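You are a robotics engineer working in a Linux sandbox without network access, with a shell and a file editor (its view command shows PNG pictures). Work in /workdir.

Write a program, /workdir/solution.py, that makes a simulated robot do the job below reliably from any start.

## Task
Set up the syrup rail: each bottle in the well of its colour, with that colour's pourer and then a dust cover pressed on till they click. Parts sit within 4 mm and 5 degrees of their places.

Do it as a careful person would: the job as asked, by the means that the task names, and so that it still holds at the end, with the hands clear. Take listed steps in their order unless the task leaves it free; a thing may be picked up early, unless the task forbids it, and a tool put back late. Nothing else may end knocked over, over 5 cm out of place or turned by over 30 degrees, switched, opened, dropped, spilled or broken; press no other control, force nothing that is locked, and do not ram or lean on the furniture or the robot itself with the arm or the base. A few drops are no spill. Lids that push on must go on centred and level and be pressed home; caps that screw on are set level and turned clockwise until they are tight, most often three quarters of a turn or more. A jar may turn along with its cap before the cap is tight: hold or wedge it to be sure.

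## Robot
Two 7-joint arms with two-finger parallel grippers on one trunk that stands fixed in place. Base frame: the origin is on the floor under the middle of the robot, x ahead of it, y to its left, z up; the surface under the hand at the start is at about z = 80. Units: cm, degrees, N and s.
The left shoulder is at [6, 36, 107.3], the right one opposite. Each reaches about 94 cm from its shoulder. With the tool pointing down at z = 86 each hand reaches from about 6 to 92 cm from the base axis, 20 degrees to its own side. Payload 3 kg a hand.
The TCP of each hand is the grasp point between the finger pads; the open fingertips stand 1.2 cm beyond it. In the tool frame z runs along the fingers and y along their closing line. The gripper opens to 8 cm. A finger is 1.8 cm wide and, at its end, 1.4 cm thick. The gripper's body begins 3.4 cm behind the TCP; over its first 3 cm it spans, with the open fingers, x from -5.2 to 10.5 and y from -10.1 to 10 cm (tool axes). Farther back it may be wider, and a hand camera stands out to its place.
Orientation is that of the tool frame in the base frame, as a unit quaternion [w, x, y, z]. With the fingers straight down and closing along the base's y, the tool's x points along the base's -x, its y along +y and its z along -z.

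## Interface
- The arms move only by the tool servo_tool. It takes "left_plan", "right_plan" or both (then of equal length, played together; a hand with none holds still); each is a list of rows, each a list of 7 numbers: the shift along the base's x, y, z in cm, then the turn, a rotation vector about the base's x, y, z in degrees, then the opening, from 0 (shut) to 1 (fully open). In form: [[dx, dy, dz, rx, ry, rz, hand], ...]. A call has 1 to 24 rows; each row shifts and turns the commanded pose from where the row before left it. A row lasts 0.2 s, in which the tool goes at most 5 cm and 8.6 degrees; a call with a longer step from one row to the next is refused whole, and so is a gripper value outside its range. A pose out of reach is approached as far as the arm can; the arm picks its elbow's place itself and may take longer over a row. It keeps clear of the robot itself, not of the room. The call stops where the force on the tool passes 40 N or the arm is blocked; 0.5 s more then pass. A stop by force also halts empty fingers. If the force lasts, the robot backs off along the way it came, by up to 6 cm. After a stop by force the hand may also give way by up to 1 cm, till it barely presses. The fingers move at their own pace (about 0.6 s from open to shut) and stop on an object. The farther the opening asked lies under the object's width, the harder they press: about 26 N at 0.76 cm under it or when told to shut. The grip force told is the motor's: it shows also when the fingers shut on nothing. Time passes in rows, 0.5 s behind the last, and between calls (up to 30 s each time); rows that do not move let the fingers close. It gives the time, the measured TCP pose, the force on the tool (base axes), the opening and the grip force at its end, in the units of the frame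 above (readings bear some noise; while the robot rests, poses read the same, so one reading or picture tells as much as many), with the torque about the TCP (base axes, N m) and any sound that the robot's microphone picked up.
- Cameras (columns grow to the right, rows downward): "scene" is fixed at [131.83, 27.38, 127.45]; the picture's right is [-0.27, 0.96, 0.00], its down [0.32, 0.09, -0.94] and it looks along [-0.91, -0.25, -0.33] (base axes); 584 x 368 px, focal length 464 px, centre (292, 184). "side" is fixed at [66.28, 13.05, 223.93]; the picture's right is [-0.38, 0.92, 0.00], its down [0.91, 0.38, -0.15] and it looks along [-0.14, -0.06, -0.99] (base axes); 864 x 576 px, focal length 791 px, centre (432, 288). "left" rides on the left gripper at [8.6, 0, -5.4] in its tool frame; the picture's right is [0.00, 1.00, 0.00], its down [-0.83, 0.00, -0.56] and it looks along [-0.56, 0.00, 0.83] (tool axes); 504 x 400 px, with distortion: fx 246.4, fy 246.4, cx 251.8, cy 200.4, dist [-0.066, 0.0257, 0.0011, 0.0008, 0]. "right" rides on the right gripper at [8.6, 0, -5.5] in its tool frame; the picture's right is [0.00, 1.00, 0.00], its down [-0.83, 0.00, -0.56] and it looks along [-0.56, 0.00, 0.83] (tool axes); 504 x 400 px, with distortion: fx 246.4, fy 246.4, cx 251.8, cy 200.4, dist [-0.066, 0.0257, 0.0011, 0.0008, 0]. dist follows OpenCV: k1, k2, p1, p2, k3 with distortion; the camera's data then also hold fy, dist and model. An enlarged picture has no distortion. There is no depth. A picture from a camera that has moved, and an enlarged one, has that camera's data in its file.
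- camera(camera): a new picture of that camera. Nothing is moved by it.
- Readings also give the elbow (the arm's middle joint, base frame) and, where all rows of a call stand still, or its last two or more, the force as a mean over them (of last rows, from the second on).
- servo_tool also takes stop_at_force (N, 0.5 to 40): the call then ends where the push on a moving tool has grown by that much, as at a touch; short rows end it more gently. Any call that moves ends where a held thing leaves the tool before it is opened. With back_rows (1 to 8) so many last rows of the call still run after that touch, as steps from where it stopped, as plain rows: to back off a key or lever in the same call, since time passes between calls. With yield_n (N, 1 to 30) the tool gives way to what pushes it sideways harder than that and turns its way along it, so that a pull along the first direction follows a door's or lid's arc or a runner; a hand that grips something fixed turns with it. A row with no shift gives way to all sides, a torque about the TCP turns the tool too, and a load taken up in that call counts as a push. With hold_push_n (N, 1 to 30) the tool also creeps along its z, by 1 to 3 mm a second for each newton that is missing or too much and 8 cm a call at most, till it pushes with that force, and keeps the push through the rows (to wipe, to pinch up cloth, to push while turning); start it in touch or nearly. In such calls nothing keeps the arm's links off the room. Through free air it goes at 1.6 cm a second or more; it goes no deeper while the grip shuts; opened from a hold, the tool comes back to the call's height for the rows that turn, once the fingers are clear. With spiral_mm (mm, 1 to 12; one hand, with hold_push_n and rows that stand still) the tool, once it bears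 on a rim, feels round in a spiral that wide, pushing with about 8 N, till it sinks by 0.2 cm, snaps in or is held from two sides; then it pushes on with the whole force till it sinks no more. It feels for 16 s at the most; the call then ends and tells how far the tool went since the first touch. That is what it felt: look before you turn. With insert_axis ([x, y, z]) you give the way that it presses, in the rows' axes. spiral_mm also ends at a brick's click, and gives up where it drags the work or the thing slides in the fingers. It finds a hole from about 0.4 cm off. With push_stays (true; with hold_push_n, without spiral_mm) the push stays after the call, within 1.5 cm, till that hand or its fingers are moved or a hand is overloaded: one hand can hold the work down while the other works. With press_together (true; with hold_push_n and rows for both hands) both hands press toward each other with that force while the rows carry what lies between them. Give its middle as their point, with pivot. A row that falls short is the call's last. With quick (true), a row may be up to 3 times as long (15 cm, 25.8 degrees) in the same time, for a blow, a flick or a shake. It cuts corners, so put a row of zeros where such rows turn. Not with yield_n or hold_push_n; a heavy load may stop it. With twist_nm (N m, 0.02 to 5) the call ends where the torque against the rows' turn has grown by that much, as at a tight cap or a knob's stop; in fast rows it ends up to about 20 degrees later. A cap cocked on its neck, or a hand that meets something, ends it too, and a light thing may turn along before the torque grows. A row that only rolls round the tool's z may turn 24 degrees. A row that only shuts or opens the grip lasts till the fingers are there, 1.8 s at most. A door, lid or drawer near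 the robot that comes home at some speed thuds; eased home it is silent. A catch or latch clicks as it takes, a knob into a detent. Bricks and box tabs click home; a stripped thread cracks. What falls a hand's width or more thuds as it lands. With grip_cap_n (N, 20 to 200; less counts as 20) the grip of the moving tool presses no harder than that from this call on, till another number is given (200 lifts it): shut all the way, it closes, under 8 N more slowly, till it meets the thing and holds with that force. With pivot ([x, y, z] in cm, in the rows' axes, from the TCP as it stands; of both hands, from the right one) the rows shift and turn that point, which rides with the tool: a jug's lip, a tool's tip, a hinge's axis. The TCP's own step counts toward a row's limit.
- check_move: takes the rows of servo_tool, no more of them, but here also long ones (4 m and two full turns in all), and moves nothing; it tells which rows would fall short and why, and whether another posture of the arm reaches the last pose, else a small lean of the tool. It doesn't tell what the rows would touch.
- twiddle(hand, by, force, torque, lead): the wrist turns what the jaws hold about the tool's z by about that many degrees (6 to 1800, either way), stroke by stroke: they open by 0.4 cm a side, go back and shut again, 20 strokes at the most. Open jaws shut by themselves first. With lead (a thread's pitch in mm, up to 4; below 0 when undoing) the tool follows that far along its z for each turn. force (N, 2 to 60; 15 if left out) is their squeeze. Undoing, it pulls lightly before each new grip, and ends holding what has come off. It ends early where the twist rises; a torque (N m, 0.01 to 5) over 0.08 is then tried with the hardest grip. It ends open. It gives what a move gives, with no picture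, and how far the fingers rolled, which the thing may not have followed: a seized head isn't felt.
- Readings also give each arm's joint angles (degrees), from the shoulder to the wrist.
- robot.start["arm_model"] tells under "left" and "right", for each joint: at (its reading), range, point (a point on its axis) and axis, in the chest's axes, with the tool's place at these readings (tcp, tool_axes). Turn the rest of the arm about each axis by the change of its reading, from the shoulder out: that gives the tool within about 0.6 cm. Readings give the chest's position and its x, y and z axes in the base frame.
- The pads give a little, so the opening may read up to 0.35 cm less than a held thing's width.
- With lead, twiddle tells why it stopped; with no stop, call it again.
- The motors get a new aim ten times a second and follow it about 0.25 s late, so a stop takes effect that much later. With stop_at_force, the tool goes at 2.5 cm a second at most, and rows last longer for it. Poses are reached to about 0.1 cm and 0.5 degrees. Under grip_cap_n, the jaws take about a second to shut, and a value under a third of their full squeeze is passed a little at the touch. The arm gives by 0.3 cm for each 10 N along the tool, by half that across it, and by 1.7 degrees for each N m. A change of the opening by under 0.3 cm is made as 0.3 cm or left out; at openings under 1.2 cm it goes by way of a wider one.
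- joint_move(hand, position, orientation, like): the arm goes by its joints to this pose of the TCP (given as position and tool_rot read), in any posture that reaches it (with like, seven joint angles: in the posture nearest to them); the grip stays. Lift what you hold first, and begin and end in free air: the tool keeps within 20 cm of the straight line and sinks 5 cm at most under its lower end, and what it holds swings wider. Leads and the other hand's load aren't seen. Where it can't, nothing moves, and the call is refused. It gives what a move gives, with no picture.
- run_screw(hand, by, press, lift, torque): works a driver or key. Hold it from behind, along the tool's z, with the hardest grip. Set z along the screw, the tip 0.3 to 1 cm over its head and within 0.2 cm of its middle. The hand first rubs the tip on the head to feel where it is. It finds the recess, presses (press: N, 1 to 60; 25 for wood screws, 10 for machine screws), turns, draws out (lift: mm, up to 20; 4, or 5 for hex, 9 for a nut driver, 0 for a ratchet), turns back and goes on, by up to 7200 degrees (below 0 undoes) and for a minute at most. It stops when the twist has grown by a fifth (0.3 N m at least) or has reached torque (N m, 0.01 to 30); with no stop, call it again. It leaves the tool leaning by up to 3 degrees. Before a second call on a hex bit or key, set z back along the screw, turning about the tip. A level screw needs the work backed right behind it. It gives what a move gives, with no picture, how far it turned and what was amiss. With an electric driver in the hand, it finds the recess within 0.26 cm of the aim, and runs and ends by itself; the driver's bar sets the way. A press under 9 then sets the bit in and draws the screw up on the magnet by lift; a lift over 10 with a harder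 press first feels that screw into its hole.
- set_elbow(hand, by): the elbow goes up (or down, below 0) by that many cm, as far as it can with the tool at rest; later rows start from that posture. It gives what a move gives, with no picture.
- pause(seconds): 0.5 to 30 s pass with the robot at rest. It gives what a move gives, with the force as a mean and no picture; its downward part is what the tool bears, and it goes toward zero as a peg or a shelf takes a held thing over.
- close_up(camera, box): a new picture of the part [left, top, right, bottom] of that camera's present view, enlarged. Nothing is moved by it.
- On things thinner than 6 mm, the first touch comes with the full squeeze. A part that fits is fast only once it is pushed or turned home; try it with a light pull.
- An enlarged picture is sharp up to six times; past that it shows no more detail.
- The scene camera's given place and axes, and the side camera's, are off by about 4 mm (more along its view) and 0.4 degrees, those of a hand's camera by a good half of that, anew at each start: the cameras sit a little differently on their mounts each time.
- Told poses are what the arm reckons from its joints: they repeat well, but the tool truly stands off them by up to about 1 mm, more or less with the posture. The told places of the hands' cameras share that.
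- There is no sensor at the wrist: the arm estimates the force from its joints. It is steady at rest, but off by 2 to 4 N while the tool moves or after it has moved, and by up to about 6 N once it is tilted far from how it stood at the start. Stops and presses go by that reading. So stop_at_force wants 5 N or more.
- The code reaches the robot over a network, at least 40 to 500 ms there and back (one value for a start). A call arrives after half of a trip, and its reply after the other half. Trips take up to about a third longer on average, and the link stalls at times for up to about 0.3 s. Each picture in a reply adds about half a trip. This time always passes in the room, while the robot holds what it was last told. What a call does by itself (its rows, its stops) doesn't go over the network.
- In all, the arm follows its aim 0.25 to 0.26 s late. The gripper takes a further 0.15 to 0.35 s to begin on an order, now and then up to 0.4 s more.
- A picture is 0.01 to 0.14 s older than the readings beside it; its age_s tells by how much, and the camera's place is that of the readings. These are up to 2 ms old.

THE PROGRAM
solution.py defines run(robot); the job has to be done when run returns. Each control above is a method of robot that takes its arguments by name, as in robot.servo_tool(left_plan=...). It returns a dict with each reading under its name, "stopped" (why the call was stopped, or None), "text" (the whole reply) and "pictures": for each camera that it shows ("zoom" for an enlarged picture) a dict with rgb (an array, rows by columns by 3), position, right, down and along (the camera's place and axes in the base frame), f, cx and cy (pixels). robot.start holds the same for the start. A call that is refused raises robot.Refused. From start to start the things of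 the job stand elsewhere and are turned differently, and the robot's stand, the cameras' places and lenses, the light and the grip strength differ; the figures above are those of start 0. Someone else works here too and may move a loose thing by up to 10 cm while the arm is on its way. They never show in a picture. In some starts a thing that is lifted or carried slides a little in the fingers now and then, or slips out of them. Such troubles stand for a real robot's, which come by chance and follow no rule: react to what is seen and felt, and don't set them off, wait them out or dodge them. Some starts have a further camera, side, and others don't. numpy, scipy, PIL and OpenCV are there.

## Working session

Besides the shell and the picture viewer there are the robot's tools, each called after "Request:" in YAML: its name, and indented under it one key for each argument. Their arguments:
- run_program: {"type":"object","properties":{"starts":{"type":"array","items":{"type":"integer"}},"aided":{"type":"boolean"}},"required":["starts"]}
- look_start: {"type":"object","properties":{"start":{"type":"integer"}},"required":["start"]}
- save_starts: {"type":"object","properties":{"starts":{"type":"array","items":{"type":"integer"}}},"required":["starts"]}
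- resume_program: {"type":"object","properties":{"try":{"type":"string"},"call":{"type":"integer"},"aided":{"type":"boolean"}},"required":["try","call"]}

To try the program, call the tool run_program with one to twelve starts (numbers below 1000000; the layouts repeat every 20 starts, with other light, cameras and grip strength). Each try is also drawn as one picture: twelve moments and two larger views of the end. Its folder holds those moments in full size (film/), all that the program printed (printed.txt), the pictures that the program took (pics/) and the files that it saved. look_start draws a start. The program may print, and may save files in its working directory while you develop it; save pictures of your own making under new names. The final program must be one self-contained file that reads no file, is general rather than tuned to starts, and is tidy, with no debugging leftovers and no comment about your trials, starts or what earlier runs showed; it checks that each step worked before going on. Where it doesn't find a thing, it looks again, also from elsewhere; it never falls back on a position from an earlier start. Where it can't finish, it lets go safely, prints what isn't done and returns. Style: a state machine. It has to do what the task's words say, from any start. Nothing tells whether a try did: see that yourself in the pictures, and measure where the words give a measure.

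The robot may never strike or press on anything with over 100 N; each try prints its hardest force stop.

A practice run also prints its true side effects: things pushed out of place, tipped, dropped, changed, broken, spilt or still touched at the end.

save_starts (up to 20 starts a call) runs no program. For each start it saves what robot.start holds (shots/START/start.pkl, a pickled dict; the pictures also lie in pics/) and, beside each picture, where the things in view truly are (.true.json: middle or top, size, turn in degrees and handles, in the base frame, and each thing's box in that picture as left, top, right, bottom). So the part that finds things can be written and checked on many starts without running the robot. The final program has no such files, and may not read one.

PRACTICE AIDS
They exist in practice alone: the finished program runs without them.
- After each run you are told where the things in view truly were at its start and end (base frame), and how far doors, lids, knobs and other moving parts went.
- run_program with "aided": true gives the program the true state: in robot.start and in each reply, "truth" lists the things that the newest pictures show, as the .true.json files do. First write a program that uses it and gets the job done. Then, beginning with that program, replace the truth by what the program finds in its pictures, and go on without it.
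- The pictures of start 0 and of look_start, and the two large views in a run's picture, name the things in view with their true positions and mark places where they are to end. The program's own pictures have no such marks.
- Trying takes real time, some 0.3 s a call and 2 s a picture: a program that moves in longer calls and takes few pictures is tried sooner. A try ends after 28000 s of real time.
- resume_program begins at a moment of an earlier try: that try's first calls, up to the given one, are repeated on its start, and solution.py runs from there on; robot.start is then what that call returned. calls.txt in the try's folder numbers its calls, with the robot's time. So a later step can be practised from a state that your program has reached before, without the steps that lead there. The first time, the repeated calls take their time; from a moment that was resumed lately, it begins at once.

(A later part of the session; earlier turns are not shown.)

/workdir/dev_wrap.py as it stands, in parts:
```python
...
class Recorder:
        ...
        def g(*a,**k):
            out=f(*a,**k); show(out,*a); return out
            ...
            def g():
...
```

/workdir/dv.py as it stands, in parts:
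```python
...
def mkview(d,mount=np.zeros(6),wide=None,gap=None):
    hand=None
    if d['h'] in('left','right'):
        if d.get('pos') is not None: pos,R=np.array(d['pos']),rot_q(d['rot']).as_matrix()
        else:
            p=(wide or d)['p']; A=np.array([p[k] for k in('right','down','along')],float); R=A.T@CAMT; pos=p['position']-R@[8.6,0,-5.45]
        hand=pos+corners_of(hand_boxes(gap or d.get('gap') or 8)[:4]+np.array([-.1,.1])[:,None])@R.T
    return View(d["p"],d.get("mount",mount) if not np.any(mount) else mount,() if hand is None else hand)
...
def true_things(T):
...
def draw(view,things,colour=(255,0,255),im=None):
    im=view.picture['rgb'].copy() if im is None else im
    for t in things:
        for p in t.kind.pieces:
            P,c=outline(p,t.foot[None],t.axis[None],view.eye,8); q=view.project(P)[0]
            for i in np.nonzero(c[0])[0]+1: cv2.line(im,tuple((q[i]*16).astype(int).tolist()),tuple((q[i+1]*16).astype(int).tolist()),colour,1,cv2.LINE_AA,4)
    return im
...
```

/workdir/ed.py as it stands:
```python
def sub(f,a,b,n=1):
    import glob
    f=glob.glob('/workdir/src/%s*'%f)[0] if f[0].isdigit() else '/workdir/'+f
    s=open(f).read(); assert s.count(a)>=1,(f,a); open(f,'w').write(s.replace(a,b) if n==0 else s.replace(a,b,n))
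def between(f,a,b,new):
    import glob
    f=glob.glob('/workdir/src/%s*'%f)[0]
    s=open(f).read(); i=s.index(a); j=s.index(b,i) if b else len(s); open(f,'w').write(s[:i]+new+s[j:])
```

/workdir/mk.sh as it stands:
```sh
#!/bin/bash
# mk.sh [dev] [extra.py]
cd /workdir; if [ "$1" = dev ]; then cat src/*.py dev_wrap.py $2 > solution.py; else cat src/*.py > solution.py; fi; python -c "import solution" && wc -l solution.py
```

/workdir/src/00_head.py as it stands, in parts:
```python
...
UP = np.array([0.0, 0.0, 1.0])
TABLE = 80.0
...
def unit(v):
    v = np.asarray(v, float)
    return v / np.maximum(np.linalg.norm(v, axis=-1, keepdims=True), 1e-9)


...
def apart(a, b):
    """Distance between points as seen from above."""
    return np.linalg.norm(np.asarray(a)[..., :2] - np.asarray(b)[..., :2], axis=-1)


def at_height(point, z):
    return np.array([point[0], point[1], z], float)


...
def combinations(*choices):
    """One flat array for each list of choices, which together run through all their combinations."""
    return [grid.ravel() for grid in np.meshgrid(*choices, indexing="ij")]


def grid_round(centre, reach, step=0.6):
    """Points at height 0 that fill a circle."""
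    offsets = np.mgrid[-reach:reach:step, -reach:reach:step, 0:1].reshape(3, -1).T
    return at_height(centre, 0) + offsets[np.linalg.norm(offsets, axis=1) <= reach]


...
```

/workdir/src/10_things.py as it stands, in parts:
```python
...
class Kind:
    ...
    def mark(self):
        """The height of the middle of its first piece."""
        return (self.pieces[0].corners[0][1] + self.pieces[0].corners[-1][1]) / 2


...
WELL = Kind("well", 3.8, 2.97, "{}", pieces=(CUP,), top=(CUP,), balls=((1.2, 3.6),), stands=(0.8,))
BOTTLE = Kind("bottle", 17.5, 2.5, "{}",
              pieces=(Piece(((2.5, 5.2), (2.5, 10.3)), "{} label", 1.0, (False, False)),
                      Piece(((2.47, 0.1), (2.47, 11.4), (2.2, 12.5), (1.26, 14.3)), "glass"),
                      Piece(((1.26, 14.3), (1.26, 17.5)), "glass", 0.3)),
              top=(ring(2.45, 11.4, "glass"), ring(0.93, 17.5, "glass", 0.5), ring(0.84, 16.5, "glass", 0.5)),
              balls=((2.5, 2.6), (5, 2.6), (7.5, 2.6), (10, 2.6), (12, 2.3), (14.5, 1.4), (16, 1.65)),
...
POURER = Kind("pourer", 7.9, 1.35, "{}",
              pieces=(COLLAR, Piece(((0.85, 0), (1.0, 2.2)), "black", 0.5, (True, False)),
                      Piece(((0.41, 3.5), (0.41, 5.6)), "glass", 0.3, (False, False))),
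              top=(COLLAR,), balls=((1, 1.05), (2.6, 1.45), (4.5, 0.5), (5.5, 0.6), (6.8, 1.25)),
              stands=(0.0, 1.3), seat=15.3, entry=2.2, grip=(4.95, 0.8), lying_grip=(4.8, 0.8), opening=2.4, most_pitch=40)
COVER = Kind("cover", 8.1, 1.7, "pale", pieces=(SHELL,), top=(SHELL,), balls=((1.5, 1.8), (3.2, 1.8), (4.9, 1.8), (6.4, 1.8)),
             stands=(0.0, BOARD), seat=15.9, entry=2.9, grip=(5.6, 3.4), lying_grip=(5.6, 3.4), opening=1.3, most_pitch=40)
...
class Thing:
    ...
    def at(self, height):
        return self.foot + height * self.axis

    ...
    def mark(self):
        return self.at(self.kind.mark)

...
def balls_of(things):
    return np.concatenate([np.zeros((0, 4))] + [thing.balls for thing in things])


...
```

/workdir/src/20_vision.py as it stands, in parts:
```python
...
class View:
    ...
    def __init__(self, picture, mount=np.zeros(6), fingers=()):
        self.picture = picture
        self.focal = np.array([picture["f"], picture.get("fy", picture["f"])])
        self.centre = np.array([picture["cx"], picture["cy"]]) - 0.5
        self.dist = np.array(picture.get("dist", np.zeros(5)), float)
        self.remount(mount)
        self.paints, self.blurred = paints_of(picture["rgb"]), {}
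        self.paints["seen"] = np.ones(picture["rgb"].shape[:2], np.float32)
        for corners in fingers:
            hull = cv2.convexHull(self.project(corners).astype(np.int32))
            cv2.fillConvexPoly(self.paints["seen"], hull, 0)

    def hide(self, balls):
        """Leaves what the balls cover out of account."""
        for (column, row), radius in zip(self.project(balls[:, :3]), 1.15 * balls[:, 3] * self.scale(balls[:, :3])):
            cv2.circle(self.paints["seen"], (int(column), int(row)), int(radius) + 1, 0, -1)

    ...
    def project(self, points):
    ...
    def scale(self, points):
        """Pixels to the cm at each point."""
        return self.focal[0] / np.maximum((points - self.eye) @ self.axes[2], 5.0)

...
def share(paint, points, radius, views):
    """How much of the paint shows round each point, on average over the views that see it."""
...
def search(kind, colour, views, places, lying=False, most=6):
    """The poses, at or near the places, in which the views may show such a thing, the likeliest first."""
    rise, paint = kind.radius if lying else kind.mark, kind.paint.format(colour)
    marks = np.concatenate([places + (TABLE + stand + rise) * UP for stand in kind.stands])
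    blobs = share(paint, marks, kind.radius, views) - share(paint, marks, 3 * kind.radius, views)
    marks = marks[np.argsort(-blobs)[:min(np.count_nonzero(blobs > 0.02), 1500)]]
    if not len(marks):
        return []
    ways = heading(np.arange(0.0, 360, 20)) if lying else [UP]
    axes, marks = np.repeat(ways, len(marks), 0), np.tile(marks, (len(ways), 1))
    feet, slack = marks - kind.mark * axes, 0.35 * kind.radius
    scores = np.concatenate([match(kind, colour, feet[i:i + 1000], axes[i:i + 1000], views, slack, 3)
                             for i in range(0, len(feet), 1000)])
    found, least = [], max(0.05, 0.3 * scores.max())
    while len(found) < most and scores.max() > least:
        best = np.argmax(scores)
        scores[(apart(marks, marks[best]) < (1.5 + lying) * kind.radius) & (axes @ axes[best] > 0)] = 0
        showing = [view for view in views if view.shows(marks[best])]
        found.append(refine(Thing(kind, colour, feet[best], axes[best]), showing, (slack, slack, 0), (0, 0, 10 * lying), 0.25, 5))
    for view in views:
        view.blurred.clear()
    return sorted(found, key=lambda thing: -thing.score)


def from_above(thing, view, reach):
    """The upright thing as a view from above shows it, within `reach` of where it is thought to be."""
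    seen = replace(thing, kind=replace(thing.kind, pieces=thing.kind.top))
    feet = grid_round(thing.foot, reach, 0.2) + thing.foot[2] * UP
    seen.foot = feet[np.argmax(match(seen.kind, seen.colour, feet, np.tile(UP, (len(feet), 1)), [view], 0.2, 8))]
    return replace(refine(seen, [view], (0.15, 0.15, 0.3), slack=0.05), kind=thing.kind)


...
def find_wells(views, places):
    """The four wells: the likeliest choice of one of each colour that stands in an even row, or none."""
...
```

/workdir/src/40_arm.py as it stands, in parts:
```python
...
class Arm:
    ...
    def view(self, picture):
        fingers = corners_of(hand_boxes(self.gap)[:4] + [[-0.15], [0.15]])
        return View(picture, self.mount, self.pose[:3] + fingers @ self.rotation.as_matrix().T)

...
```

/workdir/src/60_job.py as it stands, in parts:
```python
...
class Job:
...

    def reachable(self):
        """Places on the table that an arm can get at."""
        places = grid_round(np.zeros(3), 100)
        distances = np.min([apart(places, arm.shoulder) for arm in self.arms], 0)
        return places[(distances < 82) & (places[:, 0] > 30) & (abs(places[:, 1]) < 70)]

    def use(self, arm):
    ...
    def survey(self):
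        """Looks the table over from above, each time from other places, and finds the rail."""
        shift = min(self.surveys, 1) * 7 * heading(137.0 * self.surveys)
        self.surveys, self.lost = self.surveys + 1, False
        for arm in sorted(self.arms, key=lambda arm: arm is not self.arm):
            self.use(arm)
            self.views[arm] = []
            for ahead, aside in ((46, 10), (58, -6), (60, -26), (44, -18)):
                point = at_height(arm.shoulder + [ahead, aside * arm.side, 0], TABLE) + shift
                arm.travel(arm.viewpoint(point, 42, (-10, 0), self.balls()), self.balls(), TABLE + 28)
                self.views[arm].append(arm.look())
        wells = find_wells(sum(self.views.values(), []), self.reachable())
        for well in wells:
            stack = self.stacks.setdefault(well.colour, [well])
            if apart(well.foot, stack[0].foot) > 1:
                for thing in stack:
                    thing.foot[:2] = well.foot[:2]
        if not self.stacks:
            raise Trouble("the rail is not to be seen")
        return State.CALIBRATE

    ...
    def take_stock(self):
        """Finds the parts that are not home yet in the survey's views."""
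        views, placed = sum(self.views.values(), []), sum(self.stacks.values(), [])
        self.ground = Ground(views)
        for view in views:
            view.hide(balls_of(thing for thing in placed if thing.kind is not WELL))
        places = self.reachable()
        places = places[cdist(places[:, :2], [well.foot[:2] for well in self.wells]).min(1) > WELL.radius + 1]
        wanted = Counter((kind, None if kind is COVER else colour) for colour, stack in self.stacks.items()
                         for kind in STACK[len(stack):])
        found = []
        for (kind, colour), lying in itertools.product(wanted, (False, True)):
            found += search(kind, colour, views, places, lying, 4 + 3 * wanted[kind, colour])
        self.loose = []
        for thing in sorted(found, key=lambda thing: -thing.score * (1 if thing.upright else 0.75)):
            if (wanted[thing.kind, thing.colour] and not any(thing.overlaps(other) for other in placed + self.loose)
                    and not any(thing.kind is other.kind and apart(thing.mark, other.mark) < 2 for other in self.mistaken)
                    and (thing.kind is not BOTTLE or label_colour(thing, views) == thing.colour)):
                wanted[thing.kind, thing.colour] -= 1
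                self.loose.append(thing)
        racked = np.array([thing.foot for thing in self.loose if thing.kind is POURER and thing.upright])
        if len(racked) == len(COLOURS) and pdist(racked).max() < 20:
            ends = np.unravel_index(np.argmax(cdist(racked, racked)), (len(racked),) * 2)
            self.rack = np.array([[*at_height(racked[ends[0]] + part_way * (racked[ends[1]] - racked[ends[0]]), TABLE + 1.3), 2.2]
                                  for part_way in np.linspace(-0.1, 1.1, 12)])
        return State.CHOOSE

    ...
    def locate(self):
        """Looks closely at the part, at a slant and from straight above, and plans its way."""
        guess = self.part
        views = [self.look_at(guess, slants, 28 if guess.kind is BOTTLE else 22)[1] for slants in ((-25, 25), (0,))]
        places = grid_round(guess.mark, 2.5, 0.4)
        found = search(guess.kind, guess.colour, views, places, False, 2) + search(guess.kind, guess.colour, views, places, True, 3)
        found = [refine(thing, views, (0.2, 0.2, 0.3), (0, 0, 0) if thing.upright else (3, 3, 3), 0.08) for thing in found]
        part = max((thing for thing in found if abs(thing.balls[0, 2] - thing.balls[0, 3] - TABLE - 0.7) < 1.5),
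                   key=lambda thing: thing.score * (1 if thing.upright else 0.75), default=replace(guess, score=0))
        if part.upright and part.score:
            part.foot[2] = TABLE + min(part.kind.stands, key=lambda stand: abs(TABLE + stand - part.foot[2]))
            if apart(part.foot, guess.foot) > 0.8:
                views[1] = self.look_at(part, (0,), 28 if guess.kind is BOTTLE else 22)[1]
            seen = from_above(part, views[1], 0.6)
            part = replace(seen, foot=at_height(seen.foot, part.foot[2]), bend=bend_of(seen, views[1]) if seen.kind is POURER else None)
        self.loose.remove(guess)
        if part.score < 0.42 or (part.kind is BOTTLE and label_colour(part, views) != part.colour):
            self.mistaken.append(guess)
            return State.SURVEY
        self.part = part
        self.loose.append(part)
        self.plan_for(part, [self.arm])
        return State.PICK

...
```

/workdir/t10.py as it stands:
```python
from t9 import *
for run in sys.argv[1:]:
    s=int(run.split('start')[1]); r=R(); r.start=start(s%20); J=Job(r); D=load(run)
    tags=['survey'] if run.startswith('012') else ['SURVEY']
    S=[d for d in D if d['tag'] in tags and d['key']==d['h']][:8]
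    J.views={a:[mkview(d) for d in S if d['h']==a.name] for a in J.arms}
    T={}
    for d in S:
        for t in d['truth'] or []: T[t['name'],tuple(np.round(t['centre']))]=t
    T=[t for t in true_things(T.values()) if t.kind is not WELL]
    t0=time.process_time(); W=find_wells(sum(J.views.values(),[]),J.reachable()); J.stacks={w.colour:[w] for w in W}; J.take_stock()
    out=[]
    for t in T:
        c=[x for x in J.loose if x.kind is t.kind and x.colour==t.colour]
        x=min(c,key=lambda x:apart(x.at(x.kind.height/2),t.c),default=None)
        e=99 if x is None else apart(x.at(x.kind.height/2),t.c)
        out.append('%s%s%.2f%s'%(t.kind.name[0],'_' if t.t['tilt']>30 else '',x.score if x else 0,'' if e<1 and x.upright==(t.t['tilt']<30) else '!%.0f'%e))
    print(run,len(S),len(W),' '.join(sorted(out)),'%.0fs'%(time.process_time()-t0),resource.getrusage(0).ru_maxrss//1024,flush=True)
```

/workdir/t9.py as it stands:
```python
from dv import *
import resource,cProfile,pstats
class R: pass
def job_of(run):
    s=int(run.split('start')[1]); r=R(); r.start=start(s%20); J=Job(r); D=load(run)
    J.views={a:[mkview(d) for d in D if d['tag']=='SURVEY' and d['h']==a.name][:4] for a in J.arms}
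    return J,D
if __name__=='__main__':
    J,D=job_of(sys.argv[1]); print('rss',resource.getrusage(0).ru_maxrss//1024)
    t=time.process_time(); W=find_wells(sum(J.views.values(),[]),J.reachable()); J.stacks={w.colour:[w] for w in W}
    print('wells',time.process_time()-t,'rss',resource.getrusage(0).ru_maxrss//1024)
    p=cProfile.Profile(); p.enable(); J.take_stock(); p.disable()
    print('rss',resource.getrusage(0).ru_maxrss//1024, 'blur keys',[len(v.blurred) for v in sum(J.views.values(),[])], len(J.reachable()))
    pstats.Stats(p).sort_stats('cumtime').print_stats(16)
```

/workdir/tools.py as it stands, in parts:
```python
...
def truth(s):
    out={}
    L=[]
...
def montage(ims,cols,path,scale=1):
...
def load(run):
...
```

```bash
cd /workdir && python - <<'E'
from ed import *
between('20','    blobs = share(paint, marks','    if not len(marks):','''    if lying or kind is not BOTTLE:     # an upright bottle shows too little of its colour from above
        blobs = share(paint, marks, kind.radius, views) - share(paint, marks, 3 * kind.radius, views)
        marks = marks[np.argsort(-blobs)[:min(np.count_nonzero(blobs > 0.02), int(2000 / kind.radius))]]
''')
sub('60','''    def reachable(self):
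        """Places on the table that an arm can get at."""
        places = grid_round(np.zeros(3), 100)
        distances = np.min([apart(places, arm.shoulder) for arm in self.arms], 0)
        return places[(distances < 82) & (places[:, 0] > 30) & (abs(places[:, 1]) < 70)]
''','''    def reachable(self, kind):
        """Places on the table that an arm can get at, close enough together for a search for such a thing."""
        places = grid_round(np.zeros(3), 100, 0.43 * kind.radius)
        distances = np.min([apart(places, arm.shoulder) for arm in self.arms], 0)
        return places[(distances < 82) & (places[:, 0] > 34) & (abs(places[:, 1]) < 70)]
''')
sub('60','self.reachable())\n        for well','self.reachable(WELL))\n        for well')
sub('60','''            view.hide(balls_of(thing for thing in placed if thing.kind is not WELL))
        places = self.reachable()
        places = places[cdist(places[:, :2], [well.foot[:2] for well in self.wells]).min(1) > WELL.radius + 1]
''','''            view.hide(balls_of(placed))
''')
sub('60','''            found += search(kind, colour, views, places, lying''','''            places = self.reachable(kind)
            places = places[cdist(places[:, :2], [well.foot[:2] for well in self.wells]).min(1) > WELL.radius + 1]
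            found += search(kind, colour, views, places, lying''')
sub('t10.py','J.reachable()','J.reachable(WELL)')
sub('t9.py','J.reachable()','J.reachable(WELL)',0)
E
(python t10.py 014_start0 014_start11 014_start15 012_start21 012_start22 012_start23 > o1.txt &  python t10.py 014_start4 014_start13 014_start17 012_start25 012_start26 012_start27 > o2.txt; wait); cat o1.txt o2.txt
```

```text
014_start0 8 4 b0.38 b0.40 b0.44 b0.44 c0.65 c0.66 c0.71 c0.72 p0.43 p0.52 p0.52 p0.53 40s 329
014_start11 8 4 b0.40 b0.43 b0.44 b0.47 c0.59 c0.59!6 c0.61 c0.61!6 p0.42 p0.42 p0.42 p0.43 39s 330
014_start15 8 4 b0.45 b0.45 b0.46 b0.50 c0.65 c0.66 c0.69 c0.77 p0.45 p0.47 p0.49 p0.56 39s 338
012_start21 6 4 b0.18!46 b0.22!57 b0.47 b_0.51 c_0.77 c_0.91 c_0.93 c_0.93 p0.38 p0.42 p0.45 p_0.56 29s 338
012_start22 6 4 b0.19!49 b0.29!4 b_0.50 b_0.59 c0.70 c0.73 c0.76 c0.79 p0.50 p0.58 p_0.61 p_0.64 28s 338
012_start23 6 4 b0.00!99 b0.22!62 b0.54 b_0.59 c_0.80 c_0.87 c_0.94 c_0.94 p0.37 p0.53 p0.54 p_0.60 27s 338
014_start4 8 4 b0.39 b0.39 b0.47 b0.52 c0.69 c0.72 c0.72!6 c0.74 p0.51 p0.51 p0.52 p0.58 42s 333
014_start13 8 4 b0.39 b0.39 b0.47 b0.53 c0.74 c0.77 c0.78 c0.84 p0.48 p0.48 p0.52 p0.56 38s 333
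014_start17 8 4 b0.34 b0.39 b0.39 b0.47 c0.73 c0.76 c0.77 c0.79 p0.47 p0.48 p0.50 p0.55 39s 338
012_start25 6 4 b0.00!99 b0.23!5 b0.45 b_0.48 c_0.88 c_0.92 c_0.95 c_0.98 p0.42 p0.43 p_0.53 p_0.57 28s 338
012_start26 6 4 b0.00!99 b0.00!99 b0.49 b_0.58 c0.77 c_0.83 c_0.97 c_0.99 p0.40 p0.48 p_0.09!126 p_0.55 27s 338
012_start27 6 4 b0.00!99 b0.35!5 b0.48 b_0.60 c0.81 c0.97 c_0.74!2 c_0.92 p0.45 p0.56 p0.61 p_0.33!1 27s 338
```

```bash
cd /workdir && cat > t12.py <<'E'
from t9 import *
for run in sys.argv[2:]:
    J,D=job_of(run); V=sum(J.views.values(),[]); kind=globals()[sys.argv[1]]
    W=find_wells(V,J.reachable(WELL)); J.stacks={w.colour:[w] for w in W}
    T={}
    for d in D[:8]:
        for t in d['truth'] or []: T[t['name'],tuple(np.round(t['centre']))]=t
    T=[t for t in true_things(T.values()) if t.kind is kind]
    for v in V: v.hide(balls_of(W))
    places=J.reachable(kind); places=places[cdist(places[:,:2],[w.foot[:2] for w in W]).min(1)>4]
    marks=np.concatenate([places+(TABLE+st+kind.mark)*UP for st in kind.stands])
    blobs=share('pale',marks,kind.radius,V)-share('pale',marks,3*kind.radius,V); o=np.argsort(-blobs)
    print(run,[(t.foot[:2].round().tolist(),int(np.nonzero((apart(marks,t.foot)<.7)[o])[0][0]),round(float(blobs[apart(marks,t.foot)<.7].max()),2)) for t in T])
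    for lying in(False,True):
        print(' ',['%s%.2f'%(f.mark[:2].round().astype(int).tolist(),f.score) for f in search(kind,None,V,places,lying,16)[:9]])
E
python t12.py COVER 014_start11 014_start4 014_start0 014_start13
```

```text
014_start11 [([62.0, -17.0], 12, 1.0), ([61.0, -22.0], 118, 0.73), ([60.0, -28.0], 150, 0.69), ([58.0, -34.0], 28, 0.91)]
  ['[63, -6]0.64', '[63, -16]0.61', '[58, -34]0.59', '[63, 1]0.59', '[60, -28]0.58', '[63, 9]0.57', '[61, -22]0.57', '[63, 17]0.56', '[74, -38]0.54']
  ['[63, 9]0.80', '[63, 9]0.80', '[62, 16]0.80', '[63, 2]0.80', '[62, 17]0.79', '[63, 2]0.78', '[62, 20]0.73', '[63, -4]0.72', '[65, -6]0.71']
014_start4 [([61.0, -18.0], 4, 1.23), ([61.0, -24.0], 85, 0.92), ([60.0, -30.0], 88, 0.9), ([60.0, -36.0], 26, 1.13)]
  ['[61, -18]0.74', '[66, -9]0.73', '[60, -30]0.72', '[61, -24]0.69', '[60, -36]0.68', '[66, -2]0.61', '[66, -3]0.59', '[66, 13]0.56', '[71, -9]0.54']
  ['[66, 14]0.74', '[66, 14]0.73', '[66, 6]0.73', '[66, 7]0.72', '[66, -1]0.71', '[66, -7]0.70', '[66, 0]0.69', '[66, 18]0.60', '[72, 6]0.56']
014_start0 [([58.0, -20.0], 22, 0.95), ([59.0, -25.0], 179, 0.65), ([61.0, -31.0], 135, 0.68), ([62.0, -37.0], 6, 1.05)]
  ['[61, -31]0.72', '[58, -19]0.71', '[59, -25]0.66', '[62, -37]0.65', '[62, -10]0.59', '[59, -10]0.52', '[85, -47]0.49', '[73, -38]0.47', '[62, 41]0.45']
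  ['[59, 5]0.79', '[59, 6]0.78', '[60, 12]0.75', '[60, 13]0.75', '[59, -2]0.73', '[59, -2]0.71', '[66, 14]0.70', '[58, -7]0.69', '[66, 14]0.69']
014_start13 [([63.0, -20.0], 2, 1.09), ([63.0, -26.0], 33, 0.9), ([63.0, -32.0], 23, 0.92), ([63.0, -38.0], 3, 1.08)]
  ['[63, -32]0.84', '[63, -19]0.78', '[63, -38]0.77', '[63, -26]0.74', '[67, -8]0.61', '[87, -47]0.56', '[62, -6]0.54', '[66, 8]0.41', '[69, -2]0.41']
  ['[62, -4]0.70', '[63, 0]0.69', '[62, -3]0.67', '[64, 1]0.67', '[66, 7]0.66', '[69, -3]0.65', '[66, 8]0.65', '[69, -2]0.63', '[69, 16]0.60']
```

```bash
cd /workdir && python - <<'E'
from ed import *
sub('20','''            hull = cv2.convexHull(self.project(corners).astype(np.int32))
            cv2.fillConvexPoly(self.paints["seen"], hull, 0)
''','''            self.blank("seen", corners)

    def blank(self, paint, corners):
        """Wipes a paint off all that lies between the corners."""
        cv2.fillConvexPoly(self.paints[paint], cv2.convexHull(self.project(corners).astype(np.int32)), 0)
''')
sub('20','''def from_above(''','''def merit(thing, views):
    """A found thing's score, less for what fits by chance more easily: lying poses, and outlines on the dark cloth."""
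    cloth = share("cloth", at_height(thing.mark, TABLE)[None], 3 * thing.kind.radius, views)[0]
    return thing.score * (1 if thing.upright else 0.75) * (1 - 0.35 * cloth * (thing.kind is COVER))


def rail_corners(wells):
    """The corners of the plate that carries the wells, with a little to spare."""
    feet = np.array([well.foot for well in wells])
    along = unit(feet[np.argmax(apart(feet, feet[0]))] - feet[0])
    ends, sides, levels = combinations((-17.2, 17.2), (-5.4, 5.4), (-0.8, 0))
    return feet.mean(0) + np.outer(ends, along) + np.outer(sides, np.cross(UP, along)) + np.outer(levels, UP)


def from_above(''')
sub('60','''            view.hide(balls_of(placed))
''','''            view.hide(balls_of(placed))
            view.blank("pale", rail_corners(self.wells))
''')
sub('60','sorted(found, key=lambda thing: -thing.score * (1 if thing.upright else 0.75))','sorted(found, key=lambda thing: -merit(thing, views))')
sub('60','key=lambda thing: thing.score * (1 if thing.upright else 0.75), default','key=lambda thing: merit(thing, views), default')
sub('t12.py',"for v in V: v.hide(balls_of(W))","for v in V: v.hide(balls_of(W)); v.blank('pale',rail_corners(W))")
sub('t12.py',"f.score) for f in search(kind,None,V,places,lying,16)[:9]]","merit(f,V)) for f in sorted(search(kind,None,V,places,lying,16),key=lambda f:-merit(f,V))[:7]]")
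E
python t12.py COVER 014_start11 014_start4 014_start0 014_start13 014_start15 014_start17 | grep -v start; python -c "
from tools import *
for t in truth(11): print(t['name'],t['centre'],t.get('size'))" | grep -v -e pourer -e syrup\ bottle -e cover
```

```text
  ['[60, -28]0.56', '[58, -34]0.56', '[63, -16]0.55', '[61, -22]0.55', '[63, -16]0.45', '[81, -47]0.39', '[65, 41]0.39']
  ['[64, 40]0.27', '[64, 41]0.27', '[83, -47]0.26', '[76, -38]0.25', '[84, -47]0.25', '[75, -38]0.25', '[59, -31]0.24']
  ['[60, -30]0.70', '[61, -18]0.67', '[61, -24]0.67', '[60, -36]0.64', '[60, -36]0.57', '[87, -48]0.42', '[74, -39]0.37']
  ['[63, 35]0.28', '[61, -35]0.27', '[63, 38]0.26', '[60, -33]0.26', '[50, -34]0.25', '[60, -27]0.24', '[50, -22]0.23']
  ['[61, -31]0.70', '[58, -19]0.64', '[59, -25]0.64', '[62, -37]0.60', '[62, 41]0.41', '[80, -47]0.37', '[85, -47]0.36']
  ['[62, -38]0.29', '[50, 28]0.27', '[50, 28]0.26', '[50, 28]0.25', '[51, -24]0.25', '[61, 29]0.24', '[53, -36]0.24']
  ['[63, -32]0.81', '[63, -19]0.73', '[63, -26]0.72', '[63, -38]0.71', '[87, -47]0.48', '[63, 39]0.36', '[73, -37]0.30']
  ['[64, -38]0.32', '[63, -29]0.31', '[63, -38]0.30', '[63, -28]0.29', '[63, -23]0.28', '[63, -22]0.27', '[64, -34]0.27']
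  ['[57, -19]0.72', '[57, -25]0.67', '[57, -31]0.63', '[57, -37]0.62', '[86, -47]0.48', '[63, 41]0.32', '[73, -38]0.32']
  ['[63, 39]0.27', '[63, 40]0.26', '[57, -28]0.25', '[41, 69]0.25', '[41, 68]0.25', '[57, -36]0.24', '[57, -34]0.23']
  ['[63, -28]0.77', '[63, -35]0.72', '[63, -22]0.71', '[63, -16]0.71', '[63, -16]0.62', '[72, -37]0.38', '[62, 42]0.37']
  ['[63, -32]0.31', '[63, -26]0.30', '[63, -31]0.29', '[63, -26]0.28', '[63, -20]0.25', '[75, -37]0.23', '[81, -47]0.22']
syrup rail [65.7, 8.6, 82.3] [33.0, 9.6, 4.6]
shot glass [73.0, -38.0, 83.0] [5.0, 4.9, 6.0]
```

```bash
cd /workdir && ./mk.sh dev
rm -rf runs/00[0-8]_*/pics runs/01[0-2]_*/pics
```

```text
1348 solution.py
```

Request:
run_program:
  starts: [0,4,11,15,17,13]
  aided: true

```text
start 0: the program ran to its end; ended at 1592 s after 822 calls; force stops 0; side effects: none; picture: runs/015_start0/film.png
truly, at the start (base frame, cm): syrup rail middle [62.5, 4.8, 82.3], turned -94.0 degrees; grenadine syrup bottle middle [59.6, 32.9, 89.6], turned -78.0 degrees; honey syrup bottle middle [49.9, 41.1, 89.6], turned -98.0 degrees; mint syrup bottle middle [58.9, 41.8, 89.6], turned -81.0 degrees; violet syrup bottle middle [50.6, 32.2, 89.6], turned -90.0 degrees; red pourer middle [52.5, -33.2, 85.3], turned -76.0 degrees; clear dust cover middle [57.8, -19.5, 84.9], turned -76.0 degrees; yellow pourer middle [49.6, -21.5, 85.3], turned -76.0 degrees; clear dust cover middle [59.3, -25.3, 84.9], turned -76.0 degrees; green pourer middle [53.9, -39.0, 85.3], turned -76.0 degrees; clear dust cover middle [60.7, -31.1, 84.9], turned -76.0 degrees; purple pourer middle [51.0, -27.3, 85.3], turned -76.0 degrees; clear dust cover middle [62.2, -36.9, 84.9], turned -76.0 degrees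; pourer board middle [56.1, -29.2, 81.7], turned -76.0 degrees; syrup bottle board middle [54.7, 37.0, 80.4], turned -86.0 degrees; shot glass middle [73.0, -38.0, 83.0], turned -90.0 degrees
truly, at the end (base frame, cm): syrup rail middle [62.5, 4.8, 82.3], turned -94.0 degrees; grenadine syrup bottle middle [63.2, 16.7, 89.5], turned -77.0 degrees; honey syrup bottle middle [62.7, 8.8, 89.5], turned -100.0 degrees; mint syrup bottle middle [62.2, 0.7, 89.5], turned -80.0 degrees; violet syrup bottle middle [61.8, -7.2, 89.5], turned -90.0 degrees; red pourer middle [52.5, -33.2, 85.3], turned -76.0 degrees; clear dust cover middle [57.8, -19.5, 84.9], turned -76.0 degrees; yellow pourer middle [49.6, -21.5, 85.3], turned -76.0 degrees; clear dust cover middle [59.3, -25.3, 84.9], turned -76.0 degrees; green pourer middle [53.9, -39.0, 85.3], turned -76.0 degrees; clear dust cover middle [60.7, -31.1, 84.9], turned -76.0 degrees; purple pourer middle [51.0, -27.3, 85.3], turned -76.0 degrees; clear dust cover middle [62.2, -36.9, 84.9], turned -76.0 degrees

start 4: the program ran to its end; ended at 2142 s after 1122 calls; force stops 0; side effects: none; picture: runs/015_start4/film.png
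truly, at the start (base frame, cm): syrup rail middle [69.5, 6.1, 82.3], turned -91.0 degrees; grenadine syrup bottle middle [58.5, 30.4, 89.6], turned -87.0 degrees; honey syrup bottle middle [50.3, 40.1, 89.6], turned -107.0 degrees; mint syrup bottle middle [59.2, 39.3, 89.6], turned -90.0 degrees; violet syrup bottle middle [49.5, 31.1, 89.6], turned -99.0 degrees; red pourer middle [51.8, -29.2, 85.3], turned -93.0 degrees; clear dust cover middle [61.0, -17.8, 84.9], turned -93.0 degrees; yellow pourer middle [52.5, -17.3, 85.3], turned -93.0 degrees; clear dust cover middle [60.6, -23.8, 84.9], turned -93.0 degrees; green pourer middle [51.4, -35.2, 85.3], turned -93.0 degrees; clear dust cover middle [60.3, -29.7, 84.9], turned -93.0 degrees; purple pourer middle [52.1, -23.2, 85.3], turned -93.0 degrees; clear dust cover middle [59.9, -35.7, 84.9], turned -93.0 degrees; syrup bottle board middle [54.4, 35.2, 80.4], turned -95.0 degrees; pourer board middle [56.5, -26.5, 81.7], turned -93.0 degrees; bottle cap middle [71.5, 46.4, 91.6], turned -80.0 degrees
truly, at the end (base frame, cm): syrup rail middle [69.5, 6.1, 82.3], turned -91.0 degrees; grenadine syrup bottle middle [69.8, 18.2, 89.5], turned -85.0 degrees; honey syrup bottle middle [69.7, 10.1, 89.5], turned -107.0 degrees; mint syrup bottle middle [69.4, 2.2, 89.5], turned -93.0 degrees; violet syrup bottle middle [69.2, -5.9, 89.5], turned -93.0 degrees; red pourer middle [51.8, -29.2, 85.3], turned -93.0 degrees; clear dust cover middle [61.0, -17.8, 84.9], turned -93.0 degrees; yellow pourer middle [52.5, -17.3, 85.3], turned -93.0 degrees; clear dust cover middle [60.6, -23.8, 84.9], turned -93.0 degrees; green pourer middle [51.4, -35.2, 85.3], turned -93.0 degrees; clear dust cover middle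 [60.3, -29.7, 84.9], turned -93.0 degrees; purple pourer middle [52.1, -23.2, 85.3], turned -93.0 degrees; clear dust cover middle [59.9, -35.7, 84.9], turned -93.0 degrees

start 11: the program ran to its end; ended at 2156 s after 1065 calls; force stops 0; side effects: bitters was pushed out of place; picture: runs/015_start11/film.png
truly, at the start (base frame, cm): syrup rail middle [65.7, 8.6, 82.3], turned -89.0 degrees; grenadine syrup bottle middle [59.4, 33.4, 89.6], turned -94.0 degrees; honey syrup bottle middle [52.5, 44.1, 89.6], turned -114.0 degrees; mint syrup bottle middle [61.3, 42.2, 89.6], turned -97.0 degrees; violet syrup bottle middle [50.6, 35.3, 89.6], turned -106.0 degrees; red pourer middle [51.4, -26.4, 85.3], turned -103.0 degrees; clear dust cover middle [62.4, -16.6, 84.9], turned -103.0 degrees; yellow pourer middle [54.1, -14.7, 85.3], turned -103.0 degrees; clear dust cover middle [61.0, -22.4, 84.9], turned -103.0 degrees; green pourer middle [50.0, -32.2, 85.3], turned -103.0 degrees; clear dust cover middle [59.7, -28.3, 84.9], turned -103.0 degrees; purple pourer middle [52.7, -20.5, 85.3], turned -103.0 degrees; clear dust cover middle [58.3, -34.1, 84.9], turned -103.0 degrees; pourer board middle [56.5, -24.4, 81.7], turned -103.0 degrees; shot glass middle [73.0, -38.0, 83.0], turned -90.0 degrees; syrup bottle board middle [56.0, 38.7, 80.4], turned -102.0 degrees
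truly, at the end (base frame, cm): syrup rail middle [65.7, 8.6, 82.3], turned -89.0 degrees; grenadine syrup bottle middle [65.6, 20.6, 89.5], turned -93.0 degrees; honey syrup bottle middle [65.5, 12.6, 89.5], turned -116.0 degrees; mint syrup bottle middle [65.8, 4.6, 89.5], turned -97.0 degrees; violet syrup bottle middle [66.0, -3.4, 89.5], turned -108.0 degrees; red pourer middle [51.4, -26.4, 85.3], turned -103.0 degrees; clear dust cover middle [62.4, -16.6, 84.9], turned -103.0 degrees; yellow pourer middle [54.1, -14.7, 85.3], turned -103.0 degrees; clear dust cover middle [61.0, -22.4, 84.9], turned -103.0 degrees; green pourer middle [50.0, -32.2, 85.3], turned -103.0 degrees; clear dust cover middle [59.7, -28.3, 84.9], turned -103.0 degrees; purple pourer middle [52.7, -20.5, 85.3], turned -103.0 degrees; clear dust cover middle [58.3, -34.1, 84.9], turned -103.0 degrees

start 15: the program ran to its end; ended at 2535 s after 1187 calls; force stops 0; side effects: none; picture: runs/015_start15/film.png
truly, at the start (base frame, cm): syrup rail middle [69.5, 7.1, 82.3], turned -78.0 degrees; grenadine syrup bottle middle [58.6, 33.4, 89.6], turned -87.0 degrees; honey syrup bottle middle [50.4, 43.1, 89.6], turned -107.0 degrees; mint syrup bottle middle [59.4, 42.3, 89.6], turned -90.0 degrees; violet syrup bottle middle [49.7, 34.1, 89.6], turned -99.0 degrees; red pourer middle [48.4, -30.7, 85.3], turned -91.0 degrees; clear dust cover middle [57.1, -18.8, 84.9], turned -91.0 degrees; yellow pourer middle [48.6, -18.7, 85.3], turned -91.0 degrees; clear dust cover middle [57.0, -24.8, 84.9], turned -91.0 degrees; green pourer middle [48.3, -36.7, 85.3], turned -91.0 degrees; clear dust cover middle [56.9, -30.8, 84.9], turned -91.0 degrees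; purple pourer middle [48.5, -24.7, 85.3], turned -91.0 degrees; clear dust cover middle [56.8, -36.8, 84.9], turned -91.0 degrees; pourer board middle [53.0, -27.7, 81.7], turned -91.0 degrees; syrup bottle board middle [54.5, 38.2, 80.4], turned -95.0 degrees; bottle cap middle [71.5, 46.4, 91.6], turned -80.0 degrees
truly, at the end (base frame, cm): syrup rail middle [69.5, 7.1, 82.3], turned -78.0 degrees; grenadine syrup bottle middle [67.0, 18.8, 89.5], turned -87.0 degrees; honey syrup bottle middle [68.8, 11.0, 89.5], turned -111.0 degrees; mint syrup bottle middle [70.3, 3.2, 89.5], turned -156.0 degrees; violet syrup bottle middle [72.0, -4.7, 89.5], turned -99.0 degrees; red pourer middle [48.4, -30.7, 85.3], turned -91.0 degrees; clear dust cover middle [57.1, -18.8, 84.9], turned -91.0 degrees; yellow pourer middle [48.6, -18.7, 85.3], turned -91.0 degrees; clear dust cover middle [57.0, -24.8, 84.9], turned -91.0 degrees; green pourer middle [48.3, -36.7, 85.3], turned -91.0 degrees; clear dust cover middle [56.9, -30.8, 84.9], turned -91.0 degrees; purple pourer middle [48.5, -24.7, 85.3], turned -91.0 degrees; clear dust cover middle [56.8, -36.8, 84.9], turned -91.0 degrees

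start 17: the program ran to its end; ended at 2419 s after 1098 calls; force stops 0; side effects: none; picture: runs/015_start17/film.png
truly, at the start (base frame, cm): syrup rail middle [67.2, 9.5, 82.3], turned -112.0 degrees; grenadine syrup bottle middle [58.9, 34.7, 89.6], turned -81.0 degrees; honey syrup bottle middle [49.7, 43.6, 89.6], turned -101.0 degrees; mint syrup bottle middle [58.7, 43.7, 89.6], turned -84.0 degrees; violet syrup bottle middle [49.9, 34.6, 89.6], turned -93.0 degrees; red pourer middle [54.4, -28.9, 85.3], turned -89.0 degrees; clear dust cover middle [62.6, -16.7, 84.9], turned -89.0 degrees; yellow pourer middle [54.1, -16.9, 85.3], turned -89.0 degrees; clear dust cover middle [62.8, -22.7, 84.9], turned -89.0 degrees; green pourer middle [54.6, -34.9, 85.3], turned -89.0 degrees; clear dust cover middle [62.9, -28.7, 84.9], turned -89.0 degrees; purple pourer middle [54.3, -22.9, 85.3], turned -89.0 degrees; clear dust cover middle [63.1, -34.7, 84.9], turned -89.0 degrees; pourer board middle [58.8, -25.8, 81.7], turned -89.0 degrees; shot glass middle [73.0, -38.0, 83.0], turned -90.0 degrees; syrup bottle board middle [54.3, 39.2, 80.4], turned -89.0 degrees
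truly, at the end (base frame, cm): syrup rail middle [67.2, 9.5, 82.3], turned -112.0 degrees; grenadine syrup bottle middle [71.6, 20.5, 89.5], turned -85.0 degrees; honey syrup bottle middle [68.6, 13.2, 89.5], turned -102.0 degrees; mint syrup bottle middle [65.6, 5.9, 89.5], turned -83.0 degrees; violet syrup bottle middle [62.6, -1.6, 89.5], turned -96.0 degrees; red pourer middle [54.4, -28.9, 85.3], turned -89.0 degrees; clear dust cover middle [62.6, -16.7, 84.9], turned -89.0 degrees; yellow pourer middle [54.1, -16.9, 85.3], turned -89.0 degrees; clear dust cover middle [62.8, -22.7, 84.9], turned -89.0 degrees; green pourer middle [54.6, -34.9, 85.3], turned -89.0 degrees; clear dust cover middle [62.9, -28.7, 84.9], turned -89.0 degrees; purple pourer middle [54.3, -22.9, 85.3], turned -89.0 degrees; clear dust cover middle [63.1, -34.7, 84.9], turned -89.0 degrees

start 13: the program ran to its end; ended at 2019 s after 1080 calls; force stops 0; side effects: bitters tipped; bitters was pushed out of place; picture: runs/015_start13/film.png
truly, at the start (base frame, cm): syrup rail middle [69.1, 6.9, 82.3], turned -109.0 degrees; grenadine syrup bottle middle [59.7, 32.8, 89.6], turned -80.0 degrees; honey syrup bottle middle [50.3, 41.4, 89.6], turned -100.0 degrees; mint syrup bottle middle [59.3, 41.8, 89.6], turned -83.0 degrees; violet syrup bottle middle [50.7, 32.4, 89.6], turned -92.0 degrees; red pourer middle [54.4, -31.8, 85.3], turned -89.0 degrees; clear dust cover middle [62.8, -19.7, 84.9], turned -89.0 degrees; yellow pourer middle [54.3, -19.8, 85.3], turned -89.0 degrees; clear dust cover middle [62.8, -25.7, 84.9], turned -89.0 degrees; green pourer middle [54.5, -37.8, 85.3], turned -89.0 degrees; clear dust cover middle [62.9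, -31.7, 84.9], turned -89.0 degrees; purple pourer middle [54.3, -25.8, 85.3], turned -89.0 degrees; clear dust cover middle [63.0, -37.7, 84.9], turned -89.0 degrees; pourer board middle [58.9, -28.8, 81.7], turned -89.0 degrees; shot glass middle [73.0, -38.0, 83.0], turned -90.0 degrees; syrup bottle board middle [55.0, 37.1, 80.4], turned -88.0 degrees
truly, at the end (base frame, cm): syrup rail middle [69.1, 6.9, 82.3], turned -109.0 degrees; grenadine syrup bottle middle [73.0, 18.3, 89.5], turned -78.0 degrees; honey syrup bottle middle [70.4, 10.7, 89.5], turned -104.0 degrees; mint syrup bottle middle [67.9, 3.1, 89.5], turned -82.0 degrees; violet syrup bottle middle [65.3, -4.4, 89.5], turned -112.0 degrees; red pourer middle [54.4, -31.8, 85.3], turned -89.0 degrees; clear dust cover middle [62.8, -19.7, 84.9], turned -89.0 degrees; yellow pourer middle [54.3, -19.8, 85.3], turned -89.0 degrees; clear dust cover middle [62.8, -25.7, 84.9], turned -89.0 degrees; green pourer middle [54.5, -37.8, 85.3], turned -89.0 degrees; clear dust cover middle [62.9, -31.7, 84.9], turned -89.0 degrees; purple pourer middle [54.3, -25.8, 85.3], turned -89.0 degrees; clear dust cover middle [63.0, -37.7, 84.9], turned -89.0 degrees
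```

```bash
cd /workdir; grep -v "PRINT" runs/015_start0/log.txt | sed -n 16,62p | cut -c1-175; for r in runs/015_*; do echo $r; grep RAISED $r/log.txt | sed 's/.*RAISED//' | sort | uniq -c | sort -rn | head -8; done
```

```text
  71.4 #42 CHOOSE > LOCATE purple purple bottle@[50.44, 32.2, 80.0] s0.43 cpu0
 107.0 #48      above purple bottle@[50.57, 32.16, 80.94] s0.75 d [-0.0, -0.02, 0.04] err[-0.03, -0.04, 0.09] tilt0 violet
 107.0 #48 LOCATE > PICK purple bottle@[50.57, 32.16, 80.9] s0.75 err[-0.03, -0.04, 0.05] tilt0 violet left cost 0.3 pitch 0 yaws 60 60  cpu1
 112.8 #50      hover s0.45 [0.02, -0.06, 0.0]
 118.3 #52 PICK > CARRY 3.05 z 95.82 cpu0
 124.2 #56      hold s0.55 [0.01, 0.08, 0.0] gap 3.05 err[0.05, -0.12, 0.11] tilt0 violet
 124.2 #57      above purple well@[61.76, -7.1, 81.29] s0.90 d [0.02, 0.14, 0.49] 
 135.8 #63      ! stopped in row 17 (left hand): the force on the tool changed   z 95.75 F -4.1 gap 3.05 
 139.1 #65 CHOOSE > LOCATE green green bottle@[58.82, 42.02, 80.0] s0.39 cpu0
 145.2 #71      above green bottle@[58.88, 41.87, 80.92] s0.71 d [0.02, 0.04, 0.02] err[-0.02, 0.07, 0.07] tilt0 mint
 145.2 #71 LOCATE > PICK green bottle@[58.88, 41.87, 80.9] s0.71 err[-0.02, 0.07, 0.05] tilt0 mint left cost 0.0 pitch 0 yaws 220 220  cpu1
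 151.8 #73      hover s0.49 [0.02, 0.08, 0.0]
 157.2 #75 PICK > CARRY 3.05 z 95.85 cpu0
 164.6 #79      hold s0.68 [0.01, -0.01, 0.0] gap 3.05 err[0.04, 0.06, 0.01] tilt0 mint
 164.6 #80      above green well@[62.21, 0.76, 81.17] s0.90 d [-0.08, -0.03, 0.37] 
 176.1 #86      ! stopped in row 17 (left hand): the force on the tool changed   z 95.75 F -2.3 gap 3.05 
 179.4 #88 CHOOSE > LOCATE yellow yellow bottle@[49.64, 41.26, 80.0] s0.36 cpu0
 185.0 #94      above yellow bottle@[49.77, 41.13, 80.31] s0.65 d [-0.1, 0.02, -0.59] err[-0.13, 0.03, -0.54] tilt0 honey
 185.0 #94 LOCATE > PICK yellow bottle@[49.77, 41.13, 80.9] s0.65 err[-0.13, 0.03, 0.05] tilt0 honey left cost 0.0 pitch 0 yaws 60 60  cpu1
 191.8 #96      hover s0.47 [0.12, -0.0, 0.0]
 197.2 #98 PICK > CARRY 3.05 z 95.86 cpu0
 203.6 #103      hold s0.58 [-0.03, -0.02, 0.0] gap 3.05 err[-0.07, 0.0, -0.01] tilt0 honey
 203.6 #104      above yellow well@[62.78, 8.79, 81.06] s0.84 d [-0.01, -0.01, 0.26] 
 216.2 #110      ! stopped in row 17 (left hand): the force on the tool changed   z 95.74 F -4.1 gap 3.05 
 219.4 #112 CHOOSE > LOCATE red red bottle@[59.42, 32.87, 80.0] s0.40 cpu0
 224.2 #118      above red bottle@[59.57, 32.89, 80.77] s0.75 d [0.01, 0.01, -0.13] err[-0.03, -0.01, -0.08] tilt0 grenadine
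 224.2 #118 LOCATE > PICK red bottle@[59.57, 32.89, 80.9] s0.75 err[-0.03, -0.01, 0.05] tilt0 grenadine left cost 0.0 pitch 0 yaws 130 130  cpu1
 228.6 #120      hover s0.50 [0.09, -0.13, 0.0]
 234.0 #122 PICK > CARRY 3.05 z 95.83 cpu0
 238.7 #126      hold s0.69 [0.08, -0.0, 0.0] gap 3.05 err[-0.01, -0.03, 0.06] tilt0 grenadine
 238.7 #127      above red well@[63.21, 16.76, 81.21] s0.90 d [-0.05, -0.04, 0.41] 
 250.7 #133      ! stopped in row 17 (left hand): the force on the tool changed   z 95.75 F -4.2 gap 3.05 
 260.5 #138 CHOOSE > LOCATE red red pourer@[52.27, -33.13, 80.0] s0.40 cpu0
 265.4 #144 LOCATE > SURVEY cpu0
 292.1 #162 TAKE_STOCK > CHOOSE 
   cover@[57.76, -19.35, 80.9] s0.65 
   cover@[59.25, -25.08, 80.9] s0.58 
   cover@[60.68, -31.03, 80.9] s0.55 
   cover@[62.2, -36.85, 80.0] s0.54 
   yellow pourer@[49.53, -21.35, 81.3] s0.49 
   green pourer@[53.85, -38.81, 81.3] s0.46 
   purple pourer@[50.97, -27.21, 81.3] s0.46 
   red pourer@[52.08, -39.39, 81.35] ax[-0.02, 1.0, 0.0] s0.15 cpu13
 309.2 #163 CHOOSE > LOCATE red red pourer@[52.08, -39.39, 81.35] ax[-0.02, 1.0, 0.0] s0.15 cpu0
 315.2 #169 LOCATE > SURVEY cpu0
 342.2 #187 TAKE_STOCK > CHOOSE 
   cover@[60.69, -30.95, 80.9] s0.64 
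runs/015_start0
     20  FellShort('the right arm fell short')
runs/015_start11
runs/015_start13
runs/015_start15
      1  Trouble('the left camera cannot get a view')
      1  Trouble('the green bottle does not go in')
runs/015_start17
runs/015_start4
      1  Trouble('the left camera cannot get a view')
```

```bash
cd /workdir && cat > t14.py <<'E'
from dv import *
D=load(sys.argv[1]); n=int(sys.argv[2]); D=[d for d in D if d['tag']=='LOCATE' and d['key']=='zoom' and d['n']>=n][:2]
V=[mkview(d) for d in D]; g=Thing(POURER,'red',np.array([52.27,-33.13,80.0]))
places=grid_round(g.mark,2.5,0.4)
marks=np.concatenate([places+(TABLE+st+g.kind.mark)*UP for st in g.kind.stands])
print('blob',(share('red',marks,1.35,V)-share('red',marks,4,V)).max(),share('red',marks,1.35,V).max(),[v.scale(g.mark) for v in V])
F=search(g.kind,g.colour,V,places,False,2)+search(g.kind,g.colour,V,places,True,3)
print([(f.foot.round(2),f.axis.round(1),round(f.score,2)) for f in F])
montage([draw(v,F) for v in V],2,'m.png')
E
python t14.py 015_start0 139; grep -n "LOCATE > \|FellShort" runs/015_start0/log.txt | sed -n 5,40p | cut -c1-120 | head -30; grep -A1 "short by" runs/015_start0/log.txt | head -6 | cut -c1-250
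```

```text
blob 0.0 0.8197852 [np.float64(37.692341841928624), np.float64(42.05255228898936)]
[]
49: 265.4 #144 LOCATE > SURVEY cpu0
60: 315.2 #169 LOCATE > SURVEY cpu0
80: 404.1 #210 LOCATE > SURVEY cpu0
91: 457.0 #236 LOCATE > SURVEY cpu0
102: 508.5 #260 LOCATE > SURVEY cpu0
122: 592.3 #301 LOCATE > SURVEY cpu0
133: 645.7 #326 LOCATE > SURVEY cpu0
153: 740.1 #370 LOCATE > SURVEY cpu0
164: 791.4 #394 LOCATE > SURVEY cpu0
184: 889.2 #436 LOCATE > SURVEY cpu0
195: 938.0 #460 LOCATE > SURVEY cpu0
215:1034.7 #502 LOCATE > SURVEY cpu0
226:1081.4 #526 LOCATE > SURVEY cpu0
247:1175.8 #570 LOCATE > SURVEY cpu0
249:1195.9 #582 SURVEY RAISED FellShort('the right arm fell short')
252:1201.8 #588 LOCATE > SURVEY cpu0
254:1219.5 #599 SURVEY RAISED FellShort('the right arm fell short')
258:1236.6 #609 SURVEY RAISED FellShort('the right arm fell short')
262:1254.2 #620 SURVEY RAISED FellShort('the right arm fell short')
266:1270.2 #630 SURVEY RAISED FellShort('the right arm fell short')
270:1292.9 #643 SURVEY RAISED FellShort('the right arm fell short')
274:1309.2 #653 SURVEY RAISED FellShort('the right arm fell short')
278:1325.8 #663 SURVEY RAISED FellShort('the right arm fell short')
282:1343.5 #674 SURVEY RAISED FellShort('the right arm fell short')
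286:1359.5 #684 SURVEY RAISED FellShort('the right arm fell short')
290:1375.5 #694 SURVEY RAISED FellShort('the right arm fell short')
293:1385.0 #700 LOCATE > SURVEY cpu0
304:1431.7 #724 LOCATE > SURVEY cpu0
306:1449.3 #735 SURVEY RAISED FellShort('the right arm fell short')
310:1469.7 #748 SURVEY RAISED FellShort('the right arm fell short')
```

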